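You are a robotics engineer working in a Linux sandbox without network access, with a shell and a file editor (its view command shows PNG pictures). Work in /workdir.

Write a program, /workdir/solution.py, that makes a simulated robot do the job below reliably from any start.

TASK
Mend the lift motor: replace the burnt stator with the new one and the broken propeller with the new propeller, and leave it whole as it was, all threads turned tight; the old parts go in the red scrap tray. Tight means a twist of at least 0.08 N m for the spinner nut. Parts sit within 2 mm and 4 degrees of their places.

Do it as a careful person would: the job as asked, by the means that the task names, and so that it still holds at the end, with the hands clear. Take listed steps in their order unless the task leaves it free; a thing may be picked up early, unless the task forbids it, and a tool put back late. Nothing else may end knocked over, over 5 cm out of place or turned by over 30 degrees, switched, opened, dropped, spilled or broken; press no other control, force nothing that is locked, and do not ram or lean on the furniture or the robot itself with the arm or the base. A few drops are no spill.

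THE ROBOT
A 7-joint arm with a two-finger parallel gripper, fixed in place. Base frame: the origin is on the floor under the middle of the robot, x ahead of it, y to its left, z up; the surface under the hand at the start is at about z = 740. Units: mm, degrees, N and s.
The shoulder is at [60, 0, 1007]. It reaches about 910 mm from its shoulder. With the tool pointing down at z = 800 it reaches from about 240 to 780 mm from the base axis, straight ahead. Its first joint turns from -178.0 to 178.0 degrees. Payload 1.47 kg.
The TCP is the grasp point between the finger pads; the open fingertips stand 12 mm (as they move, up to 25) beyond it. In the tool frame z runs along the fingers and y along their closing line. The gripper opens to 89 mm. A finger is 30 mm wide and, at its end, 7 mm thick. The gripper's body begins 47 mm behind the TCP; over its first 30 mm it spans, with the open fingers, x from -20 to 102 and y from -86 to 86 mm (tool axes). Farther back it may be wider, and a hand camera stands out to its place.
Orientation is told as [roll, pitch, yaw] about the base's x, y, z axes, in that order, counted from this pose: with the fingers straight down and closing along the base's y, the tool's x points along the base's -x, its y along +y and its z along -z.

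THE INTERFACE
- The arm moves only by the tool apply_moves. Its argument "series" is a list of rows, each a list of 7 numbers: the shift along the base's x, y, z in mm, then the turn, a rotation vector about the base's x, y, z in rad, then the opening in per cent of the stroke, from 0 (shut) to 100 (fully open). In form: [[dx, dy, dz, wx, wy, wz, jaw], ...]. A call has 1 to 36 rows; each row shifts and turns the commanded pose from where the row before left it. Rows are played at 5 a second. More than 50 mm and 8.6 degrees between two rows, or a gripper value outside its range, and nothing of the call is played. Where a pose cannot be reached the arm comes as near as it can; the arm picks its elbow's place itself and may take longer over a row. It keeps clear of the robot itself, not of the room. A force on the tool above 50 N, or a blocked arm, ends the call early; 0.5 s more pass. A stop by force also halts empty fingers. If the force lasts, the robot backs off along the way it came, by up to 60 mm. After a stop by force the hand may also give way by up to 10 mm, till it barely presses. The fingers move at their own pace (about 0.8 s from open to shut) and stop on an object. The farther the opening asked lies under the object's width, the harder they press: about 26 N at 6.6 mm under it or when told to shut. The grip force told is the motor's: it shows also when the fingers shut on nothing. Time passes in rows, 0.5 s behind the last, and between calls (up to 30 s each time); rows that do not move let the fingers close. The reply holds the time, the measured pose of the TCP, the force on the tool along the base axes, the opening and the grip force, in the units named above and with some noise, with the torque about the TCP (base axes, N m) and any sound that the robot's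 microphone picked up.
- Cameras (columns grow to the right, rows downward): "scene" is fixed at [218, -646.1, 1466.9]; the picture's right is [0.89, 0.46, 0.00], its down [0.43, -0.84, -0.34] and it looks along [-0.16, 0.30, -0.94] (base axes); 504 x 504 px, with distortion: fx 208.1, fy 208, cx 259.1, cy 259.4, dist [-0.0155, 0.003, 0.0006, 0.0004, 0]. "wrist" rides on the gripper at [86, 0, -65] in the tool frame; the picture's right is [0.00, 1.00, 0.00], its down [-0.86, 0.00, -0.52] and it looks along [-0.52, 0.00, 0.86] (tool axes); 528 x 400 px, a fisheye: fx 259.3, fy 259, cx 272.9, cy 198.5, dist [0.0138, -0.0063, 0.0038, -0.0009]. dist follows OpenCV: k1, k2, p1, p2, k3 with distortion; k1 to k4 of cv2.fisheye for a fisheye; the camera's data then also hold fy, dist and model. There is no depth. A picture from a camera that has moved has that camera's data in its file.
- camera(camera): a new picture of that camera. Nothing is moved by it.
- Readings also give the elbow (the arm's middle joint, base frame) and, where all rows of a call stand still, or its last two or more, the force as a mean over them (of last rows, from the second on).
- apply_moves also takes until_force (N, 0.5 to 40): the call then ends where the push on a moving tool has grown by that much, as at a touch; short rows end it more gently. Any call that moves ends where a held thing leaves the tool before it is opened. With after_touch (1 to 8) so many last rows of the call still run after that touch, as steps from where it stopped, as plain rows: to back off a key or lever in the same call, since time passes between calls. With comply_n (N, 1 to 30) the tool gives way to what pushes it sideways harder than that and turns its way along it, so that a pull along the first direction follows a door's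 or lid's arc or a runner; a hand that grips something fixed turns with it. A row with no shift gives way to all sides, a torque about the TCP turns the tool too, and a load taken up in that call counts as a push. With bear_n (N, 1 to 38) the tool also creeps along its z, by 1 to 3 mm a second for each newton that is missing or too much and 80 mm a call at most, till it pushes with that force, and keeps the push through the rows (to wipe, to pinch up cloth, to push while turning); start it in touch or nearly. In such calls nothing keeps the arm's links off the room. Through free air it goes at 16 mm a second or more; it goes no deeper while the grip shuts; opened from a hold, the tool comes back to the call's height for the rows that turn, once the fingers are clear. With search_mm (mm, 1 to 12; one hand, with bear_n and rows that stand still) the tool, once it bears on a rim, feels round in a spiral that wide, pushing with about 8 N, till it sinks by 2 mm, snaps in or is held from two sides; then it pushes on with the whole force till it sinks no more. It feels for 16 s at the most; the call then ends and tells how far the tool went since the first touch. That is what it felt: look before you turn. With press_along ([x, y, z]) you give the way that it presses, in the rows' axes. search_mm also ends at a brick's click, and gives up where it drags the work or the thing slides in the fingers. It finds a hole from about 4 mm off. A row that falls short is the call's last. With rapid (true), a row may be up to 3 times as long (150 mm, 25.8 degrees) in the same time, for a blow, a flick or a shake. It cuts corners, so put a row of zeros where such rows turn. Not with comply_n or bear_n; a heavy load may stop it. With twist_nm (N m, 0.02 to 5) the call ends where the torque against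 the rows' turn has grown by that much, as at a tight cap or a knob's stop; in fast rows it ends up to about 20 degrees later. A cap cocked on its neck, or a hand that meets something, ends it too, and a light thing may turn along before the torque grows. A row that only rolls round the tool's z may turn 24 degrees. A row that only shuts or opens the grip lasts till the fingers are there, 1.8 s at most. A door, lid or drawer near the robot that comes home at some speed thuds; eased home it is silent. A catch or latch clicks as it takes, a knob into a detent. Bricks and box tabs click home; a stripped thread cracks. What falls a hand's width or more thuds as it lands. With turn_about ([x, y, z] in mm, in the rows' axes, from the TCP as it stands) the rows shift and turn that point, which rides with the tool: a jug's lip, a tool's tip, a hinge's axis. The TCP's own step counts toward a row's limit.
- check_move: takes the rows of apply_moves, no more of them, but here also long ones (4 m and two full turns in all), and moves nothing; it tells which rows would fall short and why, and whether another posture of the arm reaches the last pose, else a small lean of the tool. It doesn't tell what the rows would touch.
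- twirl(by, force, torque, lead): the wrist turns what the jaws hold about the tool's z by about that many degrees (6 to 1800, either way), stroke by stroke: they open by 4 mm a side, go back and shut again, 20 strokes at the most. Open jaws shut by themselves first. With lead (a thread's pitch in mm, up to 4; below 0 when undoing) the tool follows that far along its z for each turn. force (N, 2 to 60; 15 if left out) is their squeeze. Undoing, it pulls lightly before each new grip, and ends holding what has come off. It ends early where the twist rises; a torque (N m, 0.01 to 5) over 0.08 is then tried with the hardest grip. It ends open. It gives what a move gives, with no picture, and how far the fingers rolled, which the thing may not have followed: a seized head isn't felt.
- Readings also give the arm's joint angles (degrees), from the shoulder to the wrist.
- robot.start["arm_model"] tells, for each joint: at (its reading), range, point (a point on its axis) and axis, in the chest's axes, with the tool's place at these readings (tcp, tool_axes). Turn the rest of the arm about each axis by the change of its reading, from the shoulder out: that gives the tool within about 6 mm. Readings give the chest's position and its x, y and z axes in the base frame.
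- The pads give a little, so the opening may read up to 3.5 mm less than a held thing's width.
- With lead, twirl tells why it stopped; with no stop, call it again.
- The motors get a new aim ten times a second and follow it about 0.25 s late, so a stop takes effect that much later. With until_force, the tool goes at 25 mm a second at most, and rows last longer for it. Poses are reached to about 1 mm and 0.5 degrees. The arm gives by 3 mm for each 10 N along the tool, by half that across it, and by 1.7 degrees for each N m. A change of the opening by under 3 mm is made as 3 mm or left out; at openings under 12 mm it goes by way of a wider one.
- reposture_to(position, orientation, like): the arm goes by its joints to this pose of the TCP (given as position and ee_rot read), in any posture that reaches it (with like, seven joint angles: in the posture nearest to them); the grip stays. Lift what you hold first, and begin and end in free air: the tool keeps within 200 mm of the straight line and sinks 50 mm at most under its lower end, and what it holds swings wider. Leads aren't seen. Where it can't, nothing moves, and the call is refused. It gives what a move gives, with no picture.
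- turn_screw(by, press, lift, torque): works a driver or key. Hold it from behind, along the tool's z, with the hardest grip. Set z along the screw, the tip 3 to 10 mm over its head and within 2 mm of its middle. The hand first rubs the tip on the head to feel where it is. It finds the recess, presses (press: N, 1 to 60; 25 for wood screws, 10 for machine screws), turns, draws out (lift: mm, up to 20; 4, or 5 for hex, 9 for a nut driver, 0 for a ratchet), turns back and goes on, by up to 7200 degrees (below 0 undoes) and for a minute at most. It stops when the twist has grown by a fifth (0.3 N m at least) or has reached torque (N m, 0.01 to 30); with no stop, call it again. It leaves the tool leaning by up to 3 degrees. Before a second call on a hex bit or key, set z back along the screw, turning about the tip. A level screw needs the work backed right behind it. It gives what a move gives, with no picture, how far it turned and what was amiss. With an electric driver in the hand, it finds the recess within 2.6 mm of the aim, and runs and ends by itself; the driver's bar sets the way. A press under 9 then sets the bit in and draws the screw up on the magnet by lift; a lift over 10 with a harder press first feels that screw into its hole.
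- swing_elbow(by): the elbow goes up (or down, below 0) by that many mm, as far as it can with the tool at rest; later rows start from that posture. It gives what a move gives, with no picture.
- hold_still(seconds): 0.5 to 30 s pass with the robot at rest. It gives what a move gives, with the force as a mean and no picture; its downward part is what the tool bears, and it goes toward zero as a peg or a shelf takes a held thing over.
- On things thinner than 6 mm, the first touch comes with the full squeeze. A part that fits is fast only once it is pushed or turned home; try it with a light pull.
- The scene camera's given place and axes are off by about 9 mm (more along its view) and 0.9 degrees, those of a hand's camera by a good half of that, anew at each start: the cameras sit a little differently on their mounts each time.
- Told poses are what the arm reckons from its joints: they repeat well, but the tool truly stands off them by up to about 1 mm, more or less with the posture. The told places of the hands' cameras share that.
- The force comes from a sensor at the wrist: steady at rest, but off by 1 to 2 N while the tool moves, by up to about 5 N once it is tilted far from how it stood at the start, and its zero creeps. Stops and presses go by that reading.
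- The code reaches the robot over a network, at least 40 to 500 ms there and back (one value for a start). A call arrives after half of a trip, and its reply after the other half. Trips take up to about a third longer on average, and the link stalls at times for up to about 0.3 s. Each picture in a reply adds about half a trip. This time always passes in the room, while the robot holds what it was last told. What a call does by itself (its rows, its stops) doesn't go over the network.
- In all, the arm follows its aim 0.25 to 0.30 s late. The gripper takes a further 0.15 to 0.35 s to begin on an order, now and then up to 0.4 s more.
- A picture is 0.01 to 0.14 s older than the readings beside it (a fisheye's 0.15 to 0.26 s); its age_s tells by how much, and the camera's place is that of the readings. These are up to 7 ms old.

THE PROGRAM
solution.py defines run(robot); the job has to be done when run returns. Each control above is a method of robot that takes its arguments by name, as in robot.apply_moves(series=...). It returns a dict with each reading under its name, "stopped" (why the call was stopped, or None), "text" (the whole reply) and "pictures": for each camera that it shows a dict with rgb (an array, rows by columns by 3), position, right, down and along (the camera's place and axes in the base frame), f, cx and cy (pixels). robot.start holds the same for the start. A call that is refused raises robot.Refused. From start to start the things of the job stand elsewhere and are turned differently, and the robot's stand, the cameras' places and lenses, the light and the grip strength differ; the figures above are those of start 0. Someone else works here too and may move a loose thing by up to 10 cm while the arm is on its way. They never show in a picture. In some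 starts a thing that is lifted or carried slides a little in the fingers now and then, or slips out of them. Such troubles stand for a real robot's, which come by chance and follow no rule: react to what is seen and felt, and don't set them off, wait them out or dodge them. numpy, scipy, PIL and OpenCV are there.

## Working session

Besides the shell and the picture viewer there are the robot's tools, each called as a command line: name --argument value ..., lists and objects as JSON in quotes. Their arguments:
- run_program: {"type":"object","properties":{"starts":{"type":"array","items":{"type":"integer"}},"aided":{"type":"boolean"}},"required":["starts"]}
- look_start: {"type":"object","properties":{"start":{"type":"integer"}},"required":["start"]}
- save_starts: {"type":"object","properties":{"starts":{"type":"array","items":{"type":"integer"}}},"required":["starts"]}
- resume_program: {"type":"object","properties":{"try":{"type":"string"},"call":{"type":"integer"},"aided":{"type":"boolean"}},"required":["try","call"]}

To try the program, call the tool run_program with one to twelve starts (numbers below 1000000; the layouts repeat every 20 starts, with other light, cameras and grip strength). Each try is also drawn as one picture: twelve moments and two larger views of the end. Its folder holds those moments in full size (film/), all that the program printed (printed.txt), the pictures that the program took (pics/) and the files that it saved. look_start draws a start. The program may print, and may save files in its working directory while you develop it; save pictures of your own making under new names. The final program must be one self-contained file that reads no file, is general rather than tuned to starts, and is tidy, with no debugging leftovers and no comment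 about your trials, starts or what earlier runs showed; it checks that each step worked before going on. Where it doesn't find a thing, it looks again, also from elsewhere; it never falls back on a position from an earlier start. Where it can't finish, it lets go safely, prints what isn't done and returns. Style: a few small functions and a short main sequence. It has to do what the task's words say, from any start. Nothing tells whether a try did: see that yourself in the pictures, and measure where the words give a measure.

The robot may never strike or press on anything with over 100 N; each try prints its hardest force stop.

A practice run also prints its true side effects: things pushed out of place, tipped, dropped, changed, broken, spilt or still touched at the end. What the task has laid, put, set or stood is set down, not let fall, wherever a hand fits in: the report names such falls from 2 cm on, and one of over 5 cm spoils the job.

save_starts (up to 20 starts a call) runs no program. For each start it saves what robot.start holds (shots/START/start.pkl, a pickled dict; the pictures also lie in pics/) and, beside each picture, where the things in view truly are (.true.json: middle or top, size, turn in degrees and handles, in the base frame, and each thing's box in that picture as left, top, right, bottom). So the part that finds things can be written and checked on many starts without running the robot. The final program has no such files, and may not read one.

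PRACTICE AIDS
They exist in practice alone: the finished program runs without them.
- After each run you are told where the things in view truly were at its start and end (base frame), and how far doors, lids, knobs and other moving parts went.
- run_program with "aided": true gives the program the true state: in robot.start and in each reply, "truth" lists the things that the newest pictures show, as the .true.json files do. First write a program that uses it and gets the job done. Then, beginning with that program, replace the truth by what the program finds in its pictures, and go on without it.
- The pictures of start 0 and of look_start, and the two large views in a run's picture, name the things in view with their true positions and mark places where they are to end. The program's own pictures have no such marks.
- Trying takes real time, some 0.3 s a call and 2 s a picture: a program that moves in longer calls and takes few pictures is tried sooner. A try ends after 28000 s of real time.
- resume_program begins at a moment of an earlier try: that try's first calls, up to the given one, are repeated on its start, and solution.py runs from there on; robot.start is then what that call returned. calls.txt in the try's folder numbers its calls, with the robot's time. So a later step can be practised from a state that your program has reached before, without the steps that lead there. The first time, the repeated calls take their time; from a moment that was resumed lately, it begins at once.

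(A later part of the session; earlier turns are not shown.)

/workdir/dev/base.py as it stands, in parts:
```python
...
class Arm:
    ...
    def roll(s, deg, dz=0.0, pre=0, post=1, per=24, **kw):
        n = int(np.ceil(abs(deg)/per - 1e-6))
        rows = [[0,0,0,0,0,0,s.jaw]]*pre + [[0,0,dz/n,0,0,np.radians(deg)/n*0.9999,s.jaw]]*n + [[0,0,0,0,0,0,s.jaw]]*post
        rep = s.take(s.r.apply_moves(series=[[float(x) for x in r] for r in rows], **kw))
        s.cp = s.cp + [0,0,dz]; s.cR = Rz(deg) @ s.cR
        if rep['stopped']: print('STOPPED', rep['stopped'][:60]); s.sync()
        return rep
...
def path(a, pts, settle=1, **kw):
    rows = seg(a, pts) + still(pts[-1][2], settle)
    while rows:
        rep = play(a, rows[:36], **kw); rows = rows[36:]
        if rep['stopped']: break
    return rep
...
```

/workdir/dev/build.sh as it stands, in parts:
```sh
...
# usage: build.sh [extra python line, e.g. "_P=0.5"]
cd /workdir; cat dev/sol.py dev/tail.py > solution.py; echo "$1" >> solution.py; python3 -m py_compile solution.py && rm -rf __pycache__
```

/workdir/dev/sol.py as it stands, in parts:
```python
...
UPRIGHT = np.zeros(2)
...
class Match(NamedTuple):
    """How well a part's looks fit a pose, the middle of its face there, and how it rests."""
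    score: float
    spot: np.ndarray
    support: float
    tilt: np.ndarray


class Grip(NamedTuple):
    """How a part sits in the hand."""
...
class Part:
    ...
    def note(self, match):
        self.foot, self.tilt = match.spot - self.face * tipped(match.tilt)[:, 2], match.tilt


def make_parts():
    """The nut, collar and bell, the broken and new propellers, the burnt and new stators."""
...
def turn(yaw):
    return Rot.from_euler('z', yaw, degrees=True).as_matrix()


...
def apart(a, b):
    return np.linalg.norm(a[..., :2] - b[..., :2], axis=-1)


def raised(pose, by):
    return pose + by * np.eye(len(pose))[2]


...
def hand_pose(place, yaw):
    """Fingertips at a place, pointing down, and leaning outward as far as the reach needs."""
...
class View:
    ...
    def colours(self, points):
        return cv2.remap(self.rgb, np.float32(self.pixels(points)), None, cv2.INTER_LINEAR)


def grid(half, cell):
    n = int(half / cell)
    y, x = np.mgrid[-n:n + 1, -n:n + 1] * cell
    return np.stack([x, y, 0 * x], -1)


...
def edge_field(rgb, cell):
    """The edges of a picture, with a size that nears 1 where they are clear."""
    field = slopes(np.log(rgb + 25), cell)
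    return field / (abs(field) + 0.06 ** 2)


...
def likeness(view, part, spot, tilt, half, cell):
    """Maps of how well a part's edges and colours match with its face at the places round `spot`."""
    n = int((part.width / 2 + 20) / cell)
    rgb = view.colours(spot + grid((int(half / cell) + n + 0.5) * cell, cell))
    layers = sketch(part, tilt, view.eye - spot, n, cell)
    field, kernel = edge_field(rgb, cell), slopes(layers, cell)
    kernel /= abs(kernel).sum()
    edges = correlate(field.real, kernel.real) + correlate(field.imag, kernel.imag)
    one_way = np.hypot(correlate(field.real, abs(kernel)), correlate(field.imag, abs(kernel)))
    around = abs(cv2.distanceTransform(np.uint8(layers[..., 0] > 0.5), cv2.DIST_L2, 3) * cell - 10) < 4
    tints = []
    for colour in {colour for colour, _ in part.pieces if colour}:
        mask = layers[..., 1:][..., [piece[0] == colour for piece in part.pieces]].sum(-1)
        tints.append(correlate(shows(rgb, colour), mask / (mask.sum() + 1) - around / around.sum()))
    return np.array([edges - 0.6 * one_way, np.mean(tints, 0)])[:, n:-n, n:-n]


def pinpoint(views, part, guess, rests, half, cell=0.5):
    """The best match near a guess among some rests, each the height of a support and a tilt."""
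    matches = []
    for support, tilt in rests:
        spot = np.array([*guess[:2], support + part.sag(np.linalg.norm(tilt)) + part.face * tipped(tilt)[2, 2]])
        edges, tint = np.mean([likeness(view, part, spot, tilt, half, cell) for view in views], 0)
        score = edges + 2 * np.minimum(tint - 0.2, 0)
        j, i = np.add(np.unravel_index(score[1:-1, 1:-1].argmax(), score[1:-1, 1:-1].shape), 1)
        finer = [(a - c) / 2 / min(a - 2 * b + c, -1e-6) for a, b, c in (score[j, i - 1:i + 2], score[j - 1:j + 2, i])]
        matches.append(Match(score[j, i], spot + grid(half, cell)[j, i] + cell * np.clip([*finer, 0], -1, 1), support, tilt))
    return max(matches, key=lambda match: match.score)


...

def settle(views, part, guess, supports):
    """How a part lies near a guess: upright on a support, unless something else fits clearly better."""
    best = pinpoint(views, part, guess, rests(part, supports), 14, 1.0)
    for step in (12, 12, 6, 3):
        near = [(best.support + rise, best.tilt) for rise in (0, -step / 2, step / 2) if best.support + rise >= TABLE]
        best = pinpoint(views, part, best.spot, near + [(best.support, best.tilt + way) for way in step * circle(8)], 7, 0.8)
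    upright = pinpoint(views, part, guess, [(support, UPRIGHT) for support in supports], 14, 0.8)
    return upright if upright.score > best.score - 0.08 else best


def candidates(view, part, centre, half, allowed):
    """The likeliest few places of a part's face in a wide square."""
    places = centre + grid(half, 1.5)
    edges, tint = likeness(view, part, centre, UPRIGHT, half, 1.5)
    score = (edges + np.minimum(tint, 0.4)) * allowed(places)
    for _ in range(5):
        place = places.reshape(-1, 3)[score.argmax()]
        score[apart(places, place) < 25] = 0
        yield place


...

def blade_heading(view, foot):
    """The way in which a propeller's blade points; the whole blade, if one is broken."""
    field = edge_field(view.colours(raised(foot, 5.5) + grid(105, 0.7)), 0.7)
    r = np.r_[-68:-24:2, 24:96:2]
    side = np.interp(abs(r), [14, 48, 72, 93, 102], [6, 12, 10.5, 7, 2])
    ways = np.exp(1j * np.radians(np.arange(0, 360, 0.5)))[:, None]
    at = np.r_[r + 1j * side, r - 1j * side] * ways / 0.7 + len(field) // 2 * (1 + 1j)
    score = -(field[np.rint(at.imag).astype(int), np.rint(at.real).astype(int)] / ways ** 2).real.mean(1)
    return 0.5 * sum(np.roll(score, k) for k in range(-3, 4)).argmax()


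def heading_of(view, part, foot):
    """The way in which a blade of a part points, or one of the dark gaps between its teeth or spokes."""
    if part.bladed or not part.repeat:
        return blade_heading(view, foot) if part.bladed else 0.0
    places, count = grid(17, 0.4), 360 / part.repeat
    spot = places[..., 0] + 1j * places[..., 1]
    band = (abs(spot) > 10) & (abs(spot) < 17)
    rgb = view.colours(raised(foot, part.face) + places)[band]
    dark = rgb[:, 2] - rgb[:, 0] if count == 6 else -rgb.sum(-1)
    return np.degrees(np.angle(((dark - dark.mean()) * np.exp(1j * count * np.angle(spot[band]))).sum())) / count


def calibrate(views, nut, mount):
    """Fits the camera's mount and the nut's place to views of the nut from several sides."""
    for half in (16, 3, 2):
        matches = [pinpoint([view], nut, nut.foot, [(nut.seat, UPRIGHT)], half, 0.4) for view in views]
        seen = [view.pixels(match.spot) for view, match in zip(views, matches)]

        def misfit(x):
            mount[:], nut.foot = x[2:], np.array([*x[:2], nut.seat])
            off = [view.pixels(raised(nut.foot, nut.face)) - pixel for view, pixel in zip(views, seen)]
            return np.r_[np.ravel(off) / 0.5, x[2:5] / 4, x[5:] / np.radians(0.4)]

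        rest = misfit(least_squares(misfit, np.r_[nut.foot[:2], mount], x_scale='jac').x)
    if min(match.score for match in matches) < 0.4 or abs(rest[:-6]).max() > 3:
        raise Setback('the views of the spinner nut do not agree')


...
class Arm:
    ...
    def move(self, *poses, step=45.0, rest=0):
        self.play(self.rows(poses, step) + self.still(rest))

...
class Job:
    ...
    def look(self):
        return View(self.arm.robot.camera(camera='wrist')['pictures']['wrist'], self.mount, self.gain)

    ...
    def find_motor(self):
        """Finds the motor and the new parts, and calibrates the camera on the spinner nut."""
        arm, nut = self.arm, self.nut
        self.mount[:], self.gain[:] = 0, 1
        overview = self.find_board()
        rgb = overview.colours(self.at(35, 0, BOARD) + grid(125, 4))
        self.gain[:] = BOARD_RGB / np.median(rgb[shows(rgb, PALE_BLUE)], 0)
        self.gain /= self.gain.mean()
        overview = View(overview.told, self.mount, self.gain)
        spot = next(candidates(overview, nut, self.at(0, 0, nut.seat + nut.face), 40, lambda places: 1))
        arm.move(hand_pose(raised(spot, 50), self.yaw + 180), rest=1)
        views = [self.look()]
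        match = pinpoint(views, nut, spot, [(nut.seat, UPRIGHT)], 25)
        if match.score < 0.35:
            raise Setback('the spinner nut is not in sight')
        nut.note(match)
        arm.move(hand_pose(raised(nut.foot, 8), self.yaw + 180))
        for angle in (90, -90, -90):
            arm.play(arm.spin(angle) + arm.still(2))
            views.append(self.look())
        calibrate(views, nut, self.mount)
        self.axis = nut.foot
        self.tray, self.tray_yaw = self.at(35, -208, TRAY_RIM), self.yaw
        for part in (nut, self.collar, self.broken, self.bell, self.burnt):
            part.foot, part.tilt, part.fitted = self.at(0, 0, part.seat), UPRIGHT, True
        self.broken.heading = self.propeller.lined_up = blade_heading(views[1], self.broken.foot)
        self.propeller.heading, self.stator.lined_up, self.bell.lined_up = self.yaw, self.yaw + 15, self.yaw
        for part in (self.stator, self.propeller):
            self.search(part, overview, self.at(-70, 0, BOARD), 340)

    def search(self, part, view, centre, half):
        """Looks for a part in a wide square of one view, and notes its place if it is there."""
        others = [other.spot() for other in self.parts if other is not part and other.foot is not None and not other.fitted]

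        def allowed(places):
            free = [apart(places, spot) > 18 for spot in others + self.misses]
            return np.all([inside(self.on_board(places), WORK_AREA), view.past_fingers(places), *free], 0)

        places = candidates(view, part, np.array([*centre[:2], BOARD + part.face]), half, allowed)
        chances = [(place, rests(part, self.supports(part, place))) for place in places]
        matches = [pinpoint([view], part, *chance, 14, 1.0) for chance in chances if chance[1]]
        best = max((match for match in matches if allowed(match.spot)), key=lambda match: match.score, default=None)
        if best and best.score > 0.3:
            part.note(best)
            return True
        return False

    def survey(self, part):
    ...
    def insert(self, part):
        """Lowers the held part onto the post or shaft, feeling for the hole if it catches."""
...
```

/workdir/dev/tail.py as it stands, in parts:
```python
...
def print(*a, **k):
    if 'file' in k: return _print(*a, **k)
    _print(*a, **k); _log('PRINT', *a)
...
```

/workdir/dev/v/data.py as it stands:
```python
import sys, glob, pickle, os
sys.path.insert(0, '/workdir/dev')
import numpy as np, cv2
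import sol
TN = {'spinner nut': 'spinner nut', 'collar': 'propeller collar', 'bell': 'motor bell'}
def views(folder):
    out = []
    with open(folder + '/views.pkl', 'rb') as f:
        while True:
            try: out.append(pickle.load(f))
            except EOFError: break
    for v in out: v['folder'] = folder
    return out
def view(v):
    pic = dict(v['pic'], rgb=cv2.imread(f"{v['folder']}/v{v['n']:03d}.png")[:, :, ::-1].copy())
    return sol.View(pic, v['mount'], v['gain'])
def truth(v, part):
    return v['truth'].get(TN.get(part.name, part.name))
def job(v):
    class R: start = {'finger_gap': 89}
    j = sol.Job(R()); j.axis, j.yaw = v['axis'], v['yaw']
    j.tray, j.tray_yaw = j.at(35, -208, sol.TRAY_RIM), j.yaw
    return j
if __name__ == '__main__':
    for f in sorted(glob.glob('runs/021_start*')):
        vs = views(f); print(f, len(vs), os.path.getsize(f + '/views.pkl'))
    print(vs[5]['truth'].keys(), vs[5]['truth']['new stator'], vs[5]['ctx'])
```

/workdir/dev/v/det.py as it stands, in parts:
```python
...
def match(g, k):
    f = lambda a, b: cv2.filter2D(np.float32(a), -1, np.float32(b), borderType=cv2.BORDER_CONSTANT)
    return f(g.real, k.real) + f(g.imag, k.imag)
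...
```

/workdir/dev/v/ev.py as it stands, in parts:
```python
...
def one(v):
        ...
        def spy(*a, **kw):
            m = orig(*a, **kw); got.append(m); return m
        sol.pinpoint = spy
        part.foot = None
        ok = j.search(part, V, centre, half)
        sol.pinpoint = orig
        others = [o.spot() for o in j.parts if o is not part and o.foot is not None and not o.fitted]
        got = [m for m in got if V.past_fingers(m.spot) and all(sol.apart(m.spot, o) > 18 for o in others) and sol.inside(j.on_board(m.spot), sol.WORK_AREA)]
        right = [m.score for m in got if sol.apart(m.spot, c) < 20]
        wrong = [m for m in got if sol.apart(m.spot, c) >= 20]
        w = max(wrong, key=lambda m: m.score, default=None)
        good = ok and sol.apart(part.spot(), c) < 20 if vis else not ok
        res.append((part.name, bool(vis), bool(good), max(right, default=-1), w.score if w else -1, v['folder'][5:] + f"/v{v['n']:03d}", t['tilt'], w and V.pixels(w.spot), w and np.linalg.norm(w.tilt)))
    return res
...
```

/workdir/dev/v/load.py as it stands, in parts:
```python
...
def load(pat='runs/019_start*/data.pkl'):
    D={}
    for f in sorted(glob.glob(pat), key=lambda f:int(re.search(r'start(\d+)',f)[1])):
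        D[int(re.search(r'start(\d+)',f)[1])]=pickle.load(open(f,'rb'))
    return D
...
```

```bash
cd /workdir && cp dev/sol.py dev/sol_v3.py && python3 - <<'EOF'
s = open('dev/sol.py').read()
def rep(a, b, n=1):
    global s
    assert s.count(a) == n, (s.count(a), a)
    s = s.replace(a, b)

# ---- matching
rep('''    support: float
    tilt: np.ndarray

''', '''    support: float
    tilt: np.ndarray
    doubt: float  # how much of the score a plain straight edge would give

''')
rep('''    """Maps of how well a part's edges and colours match with its face at the places round `spot`."""''',
    '''    """Maps of how well a part's edges and colours match with its face at the places round `spot`, and of the doubt."""''')
rep("mask / (mask.sum() + 1) - around / around.sum()", "mask / (mask.sum() + 1) - around / around.sum() / 2")
rep("return np.array([edges - 0.6 * one_way, np.mean(tints, 0)])[:, n:-n, n:-n]", "return np.array([edges, np.mean(tints, 0), 0.6 * one_way])[:, n:-n, n:-n]")
rep("        edges, tint = np.mean(", "        edges, tint, doubt = np.mean(")
rep("        matches.append(Match(score[j, i], spot + grid(half, cell)[j, i] + cell * np.clip([*finer, 0], -1, 1), support, tilt))\n",
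    "        spot += grid(half, cell)[j, i] + cell * np.clip([*finer, 0], -1, 1)\n        matches.append(Match(score[j, i], spot, support, tilt, doubt[j, i]))\n")
rep('''    edges, tint = likeness(view, part, centre, UPRIGHT, half, 1.5)
    score = (edges + np.minimum(tint, 0.4)) * allowed(places)
''', '''    edges, tint, doubt = likeness(view, part, centre, UPRIGHT, half, 1.5)
    score = (edges + tint - doubt) * allowed(places)
''')
rep('''        best = max((match for match in matches if allowed(match.spot)), key=lambda match: match.score, default=None)
        if best and best.score > 0.3:
            part.note(best)
            return True
        return False
''', '''        matches = [match for match in matches if allowed(match.spot) and match.score - match.doubt > 0.3]
        if matches:
            part.note(max(matches, key=lambda match: match.score - match.doubt))
        return bool(matches)
''')
rep('''def settle(views, part, guess, supports):
    """How a part lies near a guess: upright on a support, unless something else fits clearly better."""
''', '''def settle(views, part, guess, supports, propped):
    """How a part lies near a guess: upright, unless on its side or, if it can be `propped`, aslant fits clearly better."""
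''')
rep('''    return upright if upright.score > best.score - 0.08 else best
''', '''    possible = propped or np.linalg.norm(best.tilt) > 60
    return best if possible and best.score > upright.score + 0.08 else upright
''')
rep('''def blade_heading(view, foot):
    """The way in which a propeller's blade points; the whole blade, if one is broken."""
    field = edge_field(view.colours(raised(foot, 5.5) + grid(105, 0.7)), 0.7)
''', '''def blade_match(view, foot):
    """How well the outline of a propeller's blades matches for each half degree of its whole blade's heading."""
    field = edge_field(view.colours(raised(foot, 5.5) + grid(105, 0.7)), 0.7)
''')
rep('''    return 0.5 * sum(np.roll(score, k) for k in range(-3, 4)).argmax()
''', '''    return np.mean([np.roll(score, k) for k in range(-3, 4)], 0)
''')
rep("return blade_heading(view, foot) if part.bladed else 0.0", "return blade_match(view, foot).argmax() / 2 if part.bladed else 0.0")
rep("blade_heading(views[1], self.broken.foot)", "heading_of(views[-3], self.broken, self.broken.foot)")
rep("    for half in (16, 3, 2):\n", "    for half in (16, 10, 6, 2):\n")
rep("x_scale='jac').x)", "x_scale='jac', loss='soft_l1').x)")
rep('''        arm.move(hand_pose(raised(nut.foot, 8), self.yaw + 180))
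''', '''        for v in (55, -55):
            arm.move(hand_pose(raised(spot, 50) + turn(self.yaw) @ [0, v, 0], self.yaw + 180), rest=1)
            views.append(self.look())
        arm.move(hand_pose(raised(nut.foot, 50), self.yaw + 180), hand_pose(raised(nut.foot, 8), self.yaw + 180))
''')
open('dev/sol.py', 'w').write(s)
s = open('dev/v/ev.py').read()
rep("        right = [m.score for", "        got = [m._replace(score=m.score - m.doubt) for m in got]\n        right = [m.score for")
open('dev/v/ev.py', 'w').write(s)
EOF
cat > /tmp/t.py <<'EOF'
import sys; sys.path.insert(0, '/workdir/dev/v')
from data import *
np.set_printoptions(precision=1, suppress=True, linewidth=200)
M = pickle.load(open('/tmp/mounts.pkl', 'rb'))
for f in M:
    vs = views(f); mount = np.zeros(6)
    cal = [v for v in vs if 'find_motor' in v['ctx']]
    for v in cal: v['gain'] = vs[6]['gain']; v['mount'] = mount
    nut = sol.make_parts()[0]; V = [view(v) for v in cal[1:]]
    nut.note(sol.pinpoint(V[:1], nut, vs[6]['axis'], [(820, sol.UPRIGHT)], 25))
    try: sol.calibrate(V, nut, mount)
    except Exception as e: print(e)
    print(f, mount[:3] - M[f][:3], nut.foot[:2] - vs[6]['truth']['motor bell']['centre'][:2] if 'motor bell' in vs[6]['truth'] else '', np.array([sol.pinpoint([w], nut, nut.foot, [(820, sol.UPRIGHT)], 2, 0.4).score for w in V]) * 100)
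print('blades')
for f in sorted(glob.glob('runs/022_start*')):
    out = []
    for v in views(f):
        if v['part'] and 'propeller' in v['part'] and v['ctx'][-1] == 'measure' and v['part'] in v['truth']:
            t = v['truth'][v['part']]; V = view(v); p = [p for p in sol.make_parts() if p.name == v['part']][0]
            at = V.eye * 0; at[:2] = v['pic']['position'][:2] - 86 * np.array(v['pic']['along'][:2]) / -np.hypot(*v['pic']['along'][:2]); at[2] = np.array(t['centre'])[2] - 5.5
            m = sol.pinpoint([V], p, at, [(at[2], sol.UPRIGHT)], 14)
            out.append(f"{v['part'][0]}{v['n']}{'' if sol.apart(at, np.array(t['centre'])) < 30 else '(false)'}:{sol.blade_match(V, m.spot - [0, 0, 11]).max():.2f}")
    print(f[5:], *out[:22])
EOF
python3 /tmp/t.py
```

```text
runs/021_start0 [0.3 0.8 0.6] [-0.1 -0.4] [89.9 92.1 94.3 93.4]
runs/021_start11 [-0.  -0.3  0.7] [-0.  1.] [91.2 93.8 93.9 92.9]
runs/021_start14 [0.7 0.6 2.2] [-0.2  0.6] [91.1 92.  93.2 92. ]
runs/021_start15 [0.3 0.3 0.6] [ 0.3 -0.6] [88.2 94.4 91.4 92.8]
runs/021_start19 [0.1 1.5 2.6] [0.9 0.4] [90.8 95.1 94.3 86.2]
runs/021_start2 [0.5 1.6 1.6] [ 0.3 -0.4] [89.8 93.2 94.7 91. ]
runs/021_start3 [ 0.5 -0.1  0.8] [0.3 0.2] [89.4 94.7 94.  93.1]
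runs/021_start4 [-0.1 -0.3  1.2] [ 0.4 -0.6] [91.7 89.4 93.2 92.7]
runs/022_start1 [-0.1  0.4  2.5] [-0.3 -0.1] [90.4 91.8 93.3 93.1]
runs/022_start10 [0.  1.  1.3] [0.6 1. ] [87.2 94.1 94.  90.1]
runs/022_start14 [0.4 0.9 2. ] [0.  0.6] [88.7 93.  94.  90.5]
runs/022_start19 [ 0.7 -0.1  1.3] [ 1.  -0.4] [91.2 95.6 94.8 90.7]
runs/022_start5 [-0.6  0.3  1. ] [-0.4 -0.5] [89.3 94.4 94.3 92.3]
runs/022_start6 [0.3 0.8 1. ] [ 0.3 -0.1] [86.7 94.7 93.2 94.1]
runs/022_start7 [-0.3  0.7  2.2] [-1.4 -0.9] [88.4 90.2 92.5 91.1]
runs/022_start9 [1.  0.3 2.3] [0.1 0.8] [90.6 94.9 94.2 91.9]
blades
022_start1 b97:0.37 b99:0.50 n281:0.26 n283:0.69 n294:0.72 n296:0.39 n304:0.38 n306:0.75 n314:0.37 n316:0.76 n324:0.38 n326:0.76 n334:0.38 n336:0.76 n344:0.38 n346:0.77
022_start10 n244:0.25 n246:0.71 n260:0.52 n262:0.49
022_start14 b82:0.53 b84:0.36
022_start19 b68:0.60 b70:0.31 b87(false):0.05 b89(false):0.07 b93(false):0.07 b95(false):0.15 b111(false):0.18 b113(false):0.10 b117:0.33 b119:0.54 b155:0.32 b157:0.55 b181:0.29 b183:0.54 b213:0.34 b215:0.55 b245:0.33 b247:0.54 b257(false):0.13 b259(false):0.07 b263(false):0.07 b265(false):0.14
022_start5 n180:0.27 n182:0.77
022_start6
022_start7 n362:0.29 n364:0.78
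022_start9 n345:0.29 n347:0.65 n359:0.39 n361:0.48 n371(false):0.06 n373(false):0.05 n399(false):0.13 n401(false):0.30 n405:0.59 n407:0.58 n433:0.59 n435:0.57 n451:0.23 n453:0.53 n457(false):0.13 n459(false):0.06 n483:0.51 n485:0.56 n509:0.54 n511:0.57
```

```bash
cd /workdir; wc -l dev/sol.py; sed -n 1,420p dev/sol.py
```

```text
959 dev/sol.py
"""Mends the lift motor: strips it, scraps the old stator and propeller, rebuilds it with the new ones.

Lengths are in mm and angles in degrees. Places on the board are (u, v) from the motor's
axis: u points away from the robot, v away from the scrap tray. A tilt is a level vector:
its length is the angle by which a part's axis leans, its direction the way it leans.
"""
from dataclasses import dataclass
from typing import NamedTuple

import cv2
import numpy as np
from scipy.ndimage import maximum_filter1d
from scipy.optimize import least_squares
from scipy.spatial.transform import Rotation as Rot

# Heights of what a part can rest on.
TABLE = 740.0
BOARD = TABLE + 9
TRAY_FLOOR, TRAY_RIM = BOARD + 4, BOARD + 24
PEG, BLOCK, POST = BOARD + 12, BOARD + 18, BOARD + 44

# Rectangles as (u from, u to, v from, v to).
BOARD_SIZE, BLOCK_SIZE, TRAY_SIZE = (-95, 165, -275, 275), (-42, 42, -55, 55), (-122, 122, -57, 57)
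WORK_AREA = (-370, 200, -400, 340)

# Colours as ranges of hue, saturation and value.
RED = (-15, 14), (0.5, 1), (0.12, 9)
COPPER = (12, 28.5), (0.2, 1), (0.2, 9)
GOLD = (28, 62), (0.62, 1), (0.15, 9)
BEIGE = (25, 60), (0.12, 0.45), (0.15, 9)
PALE_BLUE = (185, 235), (0.1, 0.5), (0.25, 9)
DEEP_BLUE = (180, 235), (0.48, 1), (0.15, 9)
WHITE = (0, 360), (0, 0.22), (0.3, 9)
BLACK = (0, 360), (0, 1), (0, 0.27)
BOARD_RGB = np.array([118.0, 143.0, 170.0])

SHOULDER = np.array([60.0, 0.0, 1007.0])
FINGER = 25.0  # from the TCP to the tips of the nearly shut fingers
GIVE = np.array([0.15, 0.15, 0.3])  # mm per N
PITCH_RANGE = (-25, 68)  # beyond it the hand's body meets the table
STROKE, THREAD_PITCH, THREAD_LENGTH = 300.0, 1.0, 6.3
UPRIGHT = np.zeros(2)
TRIES = 8


class Setback(Exception):
    """A step did not work out."""


class Match(NamedTuple):
    """How well a part's looks fit a pose, the middle of its face there, and how it rests."""
    score: float
    spot: np.ndarray
    support: float
    tilt: np.ndarray
    doubt: float  # how much of the score a plain straight edge would give


class Grip(NamedTuple):
    """How a part sits in the hand."""
    foot: np.ndarray  # in the hand's axes
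    pitch: float  # the hand's pitch for setting it down
    lean: float  # the angle by which it then still leans
    turn: float  # its heading less the hand's yaw


@dataclass(eq=False)
class Part:
    name: str
    width: float
    height: float
    seat: float  # height of its foot on the motor
    hold: float  # height of the fingertips over its foot
    face: float  # height of its top face over its foot
    pieces: list  # (colour, discs): each piece is the hull of some discs (radius, height)
    leans: tuple  # angles at which it comes to lie when it is not upright
    repeat: float = 0.0  # it looks the same after this turn; 0 for any
    lined_up: float = 0.0  # its heading on the motor
    foot: np.ndarray = None
    tilt: np.ndarray = None
    heading: float = 0.0
    fitted: bool = False

    @property
    def bladed(self):
        return self.repeat == 180

    @property
    def length(self):
        return 202 if self.bladed else self.width

    def sag(self, lean):
        """How far its lowest point lies under its foot when it leans by that angle."""
        discs = np.array([(self.width / 2, 0), (self.width / 2, self.face), (3, self.height)])
        return (discs @ [np.sin(np.radians(lean)), -np.cos(np.radians(lean))]).max()

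    def spot(self):
        return self.foot + self.face * tipped(self.tilt)[:, 2]

    def note(self, match):
        self.foot, self.tilt = match.spot - self.face * tipped(match.tilt)[:, 2], match.tilt


def make_parts():
    """The nut, collar and bell, the broken and new propellers, the burnt and new stators."""
    dome = [(RED, [(10.3, 0), (10.3, 12), (9.3, 16), (7.2, 20), (4, 23.5), (0.5, 25)])]
    washer = [(DEEP_BLUE, [(10.8, 0), (10.8, 8)]), (DEEP_BLUE, [(10.8, 8)]), (None, [(3.3, 8)])]
    can = [(BLACK, [(23, 0), (23, 18.5)]), (GOLD, [(23, 18.5), (23, 22), (22, 23)]), (None, [(19.2, 23)]),
           (GOLD, [(9.3, 23.5)]), (None, [(2.6, 25), (2.6, 52)])]
    hub, hub_hole = [(10.8, 11)], (None, [(3.4, 11)])
    core, core_hole = [(19.8, 2), (19.8, 12.7)], (None, [(7.2, 14)])
    windings = [(None, core), (COPPER, [(18, 13)]), (None, [(9.6, 14)]), core_hole]
    return [
        Part('spinner nut', 20.4, 25, BOARD + 71, 2, 11, dome, (90,)),
        Part('collar', 22, 8, BOARD + 63, 1.8, 8, washer, (24, 90)),
        Part('bell', 48, 52, BOARD + 27, 6, 23, can, (18, 90, 126), 60),
        Part('broken propeller', 22, 11, BOARD + 52, 1.8, 11, [(BEIGE, hub), hub_hole], (), 180),
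        Part('new propeller', 22, 11, BOARD + 52, 1.8, 11, [(WHITE, hub), hub_hole], (), 180),
        Part('burnt stator', 40, 14, BOARD + 29, 1.5, 14, [(BLACK, core), core_hole], (21, 90)),
        Part('new stator', 40, 14, BOARD + 29, 1.5, 14, windings, (21, 90), 30),
    ]


# ---------------------------------------------------------------- geometry

def turn(yaw):
    return Rot.from_euler('z', yaw, degrees=True).as_matrix()


def tipped(tilt):
    return Rot.from_rotvec([-tilt[1], tilt[0], 0], degrees=True).as_matrix()


def attitude(pose):
    return Rot.from_euler('xyz', pose[3:], degrees=True)


def wrap(angle, period=360.0):
    return (angle + period / 2) % period - period / 2


def direction(vector):
    return np.degrees(np.arctan2(vector[1], vector[0]))


def bearing(place):
    return direction(place[:2] - SHOULDER[:2])


def apart(a, b):
    return np.linalg.norm(a[..., :2] - b[..., :2], axis=-1)


def raised(pose, by):
    return pose + by * np.eye(len(pose))[2]


def circle(count):
    angles = np.linspace(0, 2 * np.pi, count, endpoint=False)
    return np.c_[np.cos(angles), np.sin(angles)]


def rims(discs):
    return np.vstack([np.c_[radius * circle(40), np.full(40, height)] for radius, height in discs])


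def inside(places, box, margin=0):
    u, v = places[..., 0], places[..., 1]
    return (u > box[0] - margin) & (u < box[1] + margin) & (v > box[2] - margin) & (v < box[3] + margin)


def border(box, centre, yaw, top):
    corners = np.array([[u, v, 0] for u, v in zip(np.repeat(box[:2], 2), np.roll(np.repeat(box[2:], 2), -1))])
    edges = np.vstack([np.linspace(a, b, 60) for a, b in zip(corners, np.roll(corners, 1, 0))])
    return edges @ turn(yaw).T + [*centre[:2], top]


def hand_pose(place, yaw):
    """Fingertips at a place, pointing down, and leaning outward as far as the reach needs."""
    wrist = max(place[2], 850) + 272 - SHOULDER[2]
    short = apart(place, SHOULDER) - 76 - np.sqrt(640 ** 2 - wrist ** 2)
    lean, way = max(short, 0) / 4.7, np.radians(bearing(place) - yaw)
    yaw = bearing(place) + (yaw - bearing(place)) % 360
    return np.array([*place, lean * np.sin(way), -lean * np.cos(way), yaw])


def room(pose, points, width, length=0):
    """How far some points are from the hand, opened round a part of that size."""
    x, y, z = attitude(pose).inv().apply(points - pose[:3]).T
    across = abs(y) - width / 2 - np.interp(z, [0, 30, 70], [15, 20, 65])
    ahead, behind = (np.where(z > 62, body, max(16, length / 2)) for body in (115, 45))
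    return np.maximum.reduce([across, -x - ahead, x - behind])[z > -1].min(initial=99)


# ---------------------------------------------------------------- seeing

class View:
    """A picture of the hand's camera. `mount` corrects its told place and axes, `gain` its colours."""

    def __init__(self, picture, mount, gain):
        self.told, self.mount = picture, mount
        self.rgb = np.float32(picture['rgb'] * gain)
        self.axes = np.array([picture[name] for name in ('right', 'down', 'along')])

    @property
    def eye(self):
        return self.told['position'] + self.mount[:3] @ self.axes

    def pixels(self, points):
        q = (points - self.eye) @ (Rot.from_rotvec(self.mount[3:]).as_matrix() @ self.axes).T
        r = np.hypot(q[..., 0], q[..., 1]) + 1e-9
        angle = np.arctan2(r, q[..., 2])
        scale = angle * np.polyval([*self.told['dist'][::-1], 1], angle ** 2) / r
        return q[..., :2] * scale[..., None] * [self.told['f'], self.told['fy']] + [self.told['cx'], self.told['cy']]

    def past_fingers(self, points):
        x, y = np.moveaxis(self.pixels(points) - [self.told['cx'], self.told['cy']], -1, 0)
        return (y < 30) | (abs(x) < 40)

    def colours(self, points):
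        return cv2.remap(self.rgb, np.float32(self.pixels(points)), None, cv2.INTER_LINEAR)


def grid(half, cell):
    n = int(half / cell)
    y, x = np.mgrid[-n:n + 1, -n:n + 1] * cell
    return np.stack([x, y, 0 * x], -1)


def shows(rgb, colour):
    hue, sat, value = cv2.split(cv2.cvtColor(rgb / 255, cv2.COLOR_RGB2HSV))
    (h0, h1), (s0, s1), (v0, v1) = colour
    return ((hue - h0) % 360 <= h1 - h0) & (sat >= s0) & (sat <= s1) & (value >= v0) & (value <= v1)


def correlate(field, kernel):
    return cv2.filter2D(np.float32(field), -1, np.float32(kernel), borderType=cv2.BORDER_CONSTANT)


def slopes(layers, cell):
    """Edges as complex numbers, with twice the angle of their normal."""
    gy, gx = np.gradient(cv2.GaussianBlur(layers, (0, 0), max(0.6, 0.5 / cell)), axis=(0, 1))
    return ((gx + 1j * gy) ** 2).sum(-1) / min(cell, 1.0) ** 2


def edge_field(rgb, cell):
    """The edges of a picture, with a size that nears 1 where they are clear."""
    field = slopes(np.log(rgb + 25), cell)
    return field / (abs(field) + 0.06 ** 2)


def sketch(part, tilt, eye, n, cell):
    """Layers with the ground and each piece of a part, as `eye` sees them in the level plane of its face."""
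    axes = tipped(tilt)
    level = eye @ axes[:, 2] + part.face
    layers = np.zeros((2 * n + 1, 2 * n + 1, len(part.pieces) + 1), np.float32)
    layers[..., 0] = 1
    for k in np.argsort([-abs(np.mean(discs, 0)[1] - level) for _, discs in part.pieces], kind='stable'):
        points = (rims(part.pieces[k][1]) - [0, 0, part.face]) @ axes.T
        flat = eye[:2] + (points - eye)[:, :2] * eye[2] / (eye[2] - points[:, 2:])
        fine = np.zeros((8 * n + 4,) * 2, np.uint8)
        cv2.fillConvexPoly(fine, cv2.convexHull(np.int32(((flat / cell + n) * 4 + 1.5) * 16)), 255, shift=4)
        cover = cv2.resize(fine, layers.shape[:2], interpolation=cv2.INTER_AREA) / np.float32(255)
        layers *= 1 - cover[..., None]
        layers[..., k + 1] = cover
    return layers


def likeness(view, part, spot, tilt, half, cell):
    """Maps of how well a part's edges and colours match with its face at the places round `spot`, and of the doubt."""
    n = int((part.width / 2 + 20) / cell)
    rgb = view.colours(spot + grid((int(half / cell) + n + 0.5) * cell, cell))
    layers = sketch(part, tilt, view.eye - spot, n, cell)
    field, kernel = edge_field(rgb, cell), slopes(layers, cell)
    kernel /= abs(kernel).sum()
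    edges = correlate(field.real, kernel.real) + correlate(field.imag, kernel.imag)
    one_way = np.hypot(correlate(field.real, abs(kernel)), correlate(field.imag, abs(kernel)))
    around = abs(cv2.distanceTransform(np.uint8(layers[..., 0] > 0.5), cv2.DIST_L2, 3) * cell - 10) < 4
    tints = []
    for colour in {colour for colour, _ in part.pieces if colour}:
        mask = layers[..., 1:][..., [piece[0] == colour for piece in part.pieces]].sum(-1)
        tints.append(correlate(shows(rgb, colour), mask / (mask.sum() + 1) - around / around.sum() / 2))
    return np.array([edges, np.mean(tints, 0), 0.6 * one_way])[:, n:-n, n:-n]


def pinpoint(views, part, guess, rests, half, cell=0.5):
    """The best match near a guess among some rests, each the height of a support and a tilt."""
    matches = []
    for support, tilt in rests:
        spot = np.array([*guess[:2], support + part.sag(np.linalg.norm(tilt)) + part.face * tipped(tilt)[2, 2]])
        edges, tint, doubt = np.mean([likeness(view, part, spot, tilt, half, cell) for view in views], 0)
        score = edges + 2 * np.minimum(tint - 0.2, 0)
        j, i = np.add(np.unravel_index(score[1:-1, 1:-1].argmax(), score[1:-1, 1:-1].shape), 1)
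        finer = [(a - c) / 2 / min(a - 2 * b + c, -1e-6) for a, b, c in (score[j, i - 1:i + 2], score[j - 1:j + 2, i])]
        spot += grid(half, cell)[j, i] + cell * np.clip([*finer, 0], -1, 1)
        matches.append(Match(score[j, i], spot, support, tilt, doubt[j, i]))
    return max(matches, key=lambda match: match.score)


def rests(part, supports):
    tilts = [UPRIGHT, *(angle * way for angle in part.leans for way in circle(8 if angle < 45 else 16))]
    return [(support, tilt) for support in supports for tilt in tilts]


def settle(views, part, guess, supports, propped):
    """How a part lies near a guess: upright, unless on its side or, if it can be `propped`, aslant fits clearly better."""
    best = pinpoint(views, part, guess, rests(part, supports), 14, 1.0)
    for step in (12, 12, 6, 3):
        near = [(best.support + rise, best.tilt) for rise in (0, -step / 2, step / 2) if best.support + rise >= TABLE]
        best = pinpoint(views, part, best.spot, near + [(best.support, best.tilt + way) for way in step * circle(8)], 7, 0.8)
    upright = pinpoint(views, part, guess, [(support, UPRIGHT) for support in supports], 14, 0.8)
    possible = propped or np.linalg.norm(best.tilt) > 60
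    return best if possible and best.score > upright.score + 0.08 else upright


def candidates(view, part, centre, half, allowed):
    """The likeliest few places of a part's face in a wide square."""
    places = centre + grid(half, 1.5)
    edges, tint, doubt = likeness(view, part, centre, UPRIGHT, half, 1.5)
    score = (edges + tint - doubt) * allowed(places)
    for _ in range(5):
        place = places.reshape(-1, 3)[score.argmax()]
        score[apart(places, place) < 25] = 0
        yield place


def find_patches(view, centre, half, cell, yaws, patches):
    """Fits a pattern of coloured rectangles: the share of it that matches, its origin and its yaw."""
    places = centre + grid(half, cell)
    rgb = view.colours(places)
    seen = ~shows(rgb, BLACK)
    votes = [seen * (2.0 * shows(rgb, colour) - 1) for colour, _ in patches]
    pattern = grid(np.abs([box for _, box in patches]).max() * 1.25, cell)
    found = []
    for yaw in yaws:
        masks = [inside(pattern @ turn(yaw), box) for _, box in patches]
        score = sum(map(correlate, votes, masks)) / np.sum(masks)
        found.append((score.max(), places[score > score.max() - 0.002].mean(0), yaw))
    return max(found, key=lambda match: match[0])


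def blade_match(view, foot):
    """How well the outline of a propeller's blades matches for each half degree of its whole blade's heading."""
    field = edge_field(view.colours(raised(foot, 5.5) + grid(105, 0.7)), 0.7)
    r = np.r_[-68:-24:2, 24:96:2]
    side = np.interp(abs(r), [14, 48, 72, 93, 102], [6, 12, 10.5, 7, 2])
    ways = np.exp(1j * np.radians(np.arange(0, 360, 0.5)))[:, None]
    at = np.r_[r + 1j * side, r - 1j * side] * ways / 0.7 + len(field) // 2 * (1 + 1j)
    score = -(field[np.rint(at.imag).astype(int), np.rint(at.real).astype(int)] / ways ** 2).real.mean(1)
    return np.mean([np.roll(score, k) for k in range(-3, 4)], 0)


def heading_of(view, part, foot):
    """The way in which a blade of a part points, or one of the dark gaps between its teeth or spokes."""
    if part.bladed or not part.repeat:
        return blade_match(view, foot).argmax() / 2 if part.bladed else 0.0
    places, count = grid(17, 0.4), 360 / part.repeat
    spot = places[..., 0] + 1j * places[..., 1]
    band = (abs(spot) > 10) & (abs(spot) < 17)
    rgb = view.colours(raised(foot, part.face) + places)[band]
    dark = rgb[:, 2] - rgb[:, 0] if count == 6 else -rgb.sum(-1)
    return np.degrees(np.angle(((dark - dark.mean()) * np.exp(1j * count * np.angle(spot[band]))).sum())) / count


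def calibrate(views, nut, mount):
    """Fits the camera's mount and the nut's place to views of the nut from several sides."""
    for half in (16, 10, 6, 2):
        matches = [pinpoint([view], nut, nut.foot, [(nut.seat, UPRIGHT)], half, 0.4) for view in views]
        seen = [view.pixels(match.spot) for view, match in zip(views, matches)]

        def misfit(x):
            mount[:], nut.foot = x[2:], np.array([*x[:2], nut.seat])
            off = [view.pixels(raised(nut.foot, nut.face)) - pixel for view, pixel in zip(views, seen)]
            return np.r_[np.ravel(off) / 0.5, x[2:5] / 4, x[5:] / np.radians(0.4)]

        rest = misfit(least_squares(misfit, np.r_[nut.foot[:2], mount], x_scale='jac', loss='soft_l1').x)
    if min(match.score for match in matches) < 0.4 or abs(rest[:-6]).max() > 3:
        raise Setback('the views of the spinner nut do not agree')


# ---------------------------------------------------------------- moving

class Arm:
    """Moves the point between the fingertips. A pose is (x, y, z, roll, pitch, yaw)."""

    def __init__(self, robot):
        self.robot, self.now, self.gap = robot, robot.start, robot.start['finger_gap']

    @property
    def pose(self):
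        pose = np.array([*self.now['position'], *self.now['ee_rot']], float)
        pose[:3] += attitude(pose).apply([0, 0, -FINGER])
        rough = 180 + bearing(pose) - self.now['joint angles'][6]
        pose[5] = rough + wrap(pose[5] - rough)
        return pose

    def rows(self, poses, step=45.0):
        """Rows that lead through the poses, from where the hand would stand if nothing pushed it."""
        here = self.pose - [*GIVE * self.now.get('mean force', self.now['contact_force']), 0, 0, 0]
        path = [here]
        for there in poses:
            way = there - path[-1]
            count = max(np.linalg.norm(way[:3]) / step, abs(way[3:]).sum() / 8, 1)
            path += list(np.linspace(path[-1], there, int(np.ceil(count)) + 1)[1:])
        tcp = [pose[:3] + attitude(pose).apply([0, 0, FINGER]) for pose in path]
        return [[*tcp[k + 1] - tcp[k], *(attitude(path[k + 1]) * attitude(path[k]).inv()).as_rotvec(), self.gap]
                for k in range(len(path) - 1)]

    def still(self, count=1):
        return [[0, 0, 0, 0, 0, 0, self.gap]] * count

    def jaws(self, gap):
        self.gap = gap
        return self.still()

    def spin(self, angle, rise=0.0, step=23.9):
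        count = int(abs(angle) / step) + 1
        return [[0, 0, rise / count, 0, 0, np.radians(angle) / count, self.gap]] * count

    def play(self, rows, **how):
```

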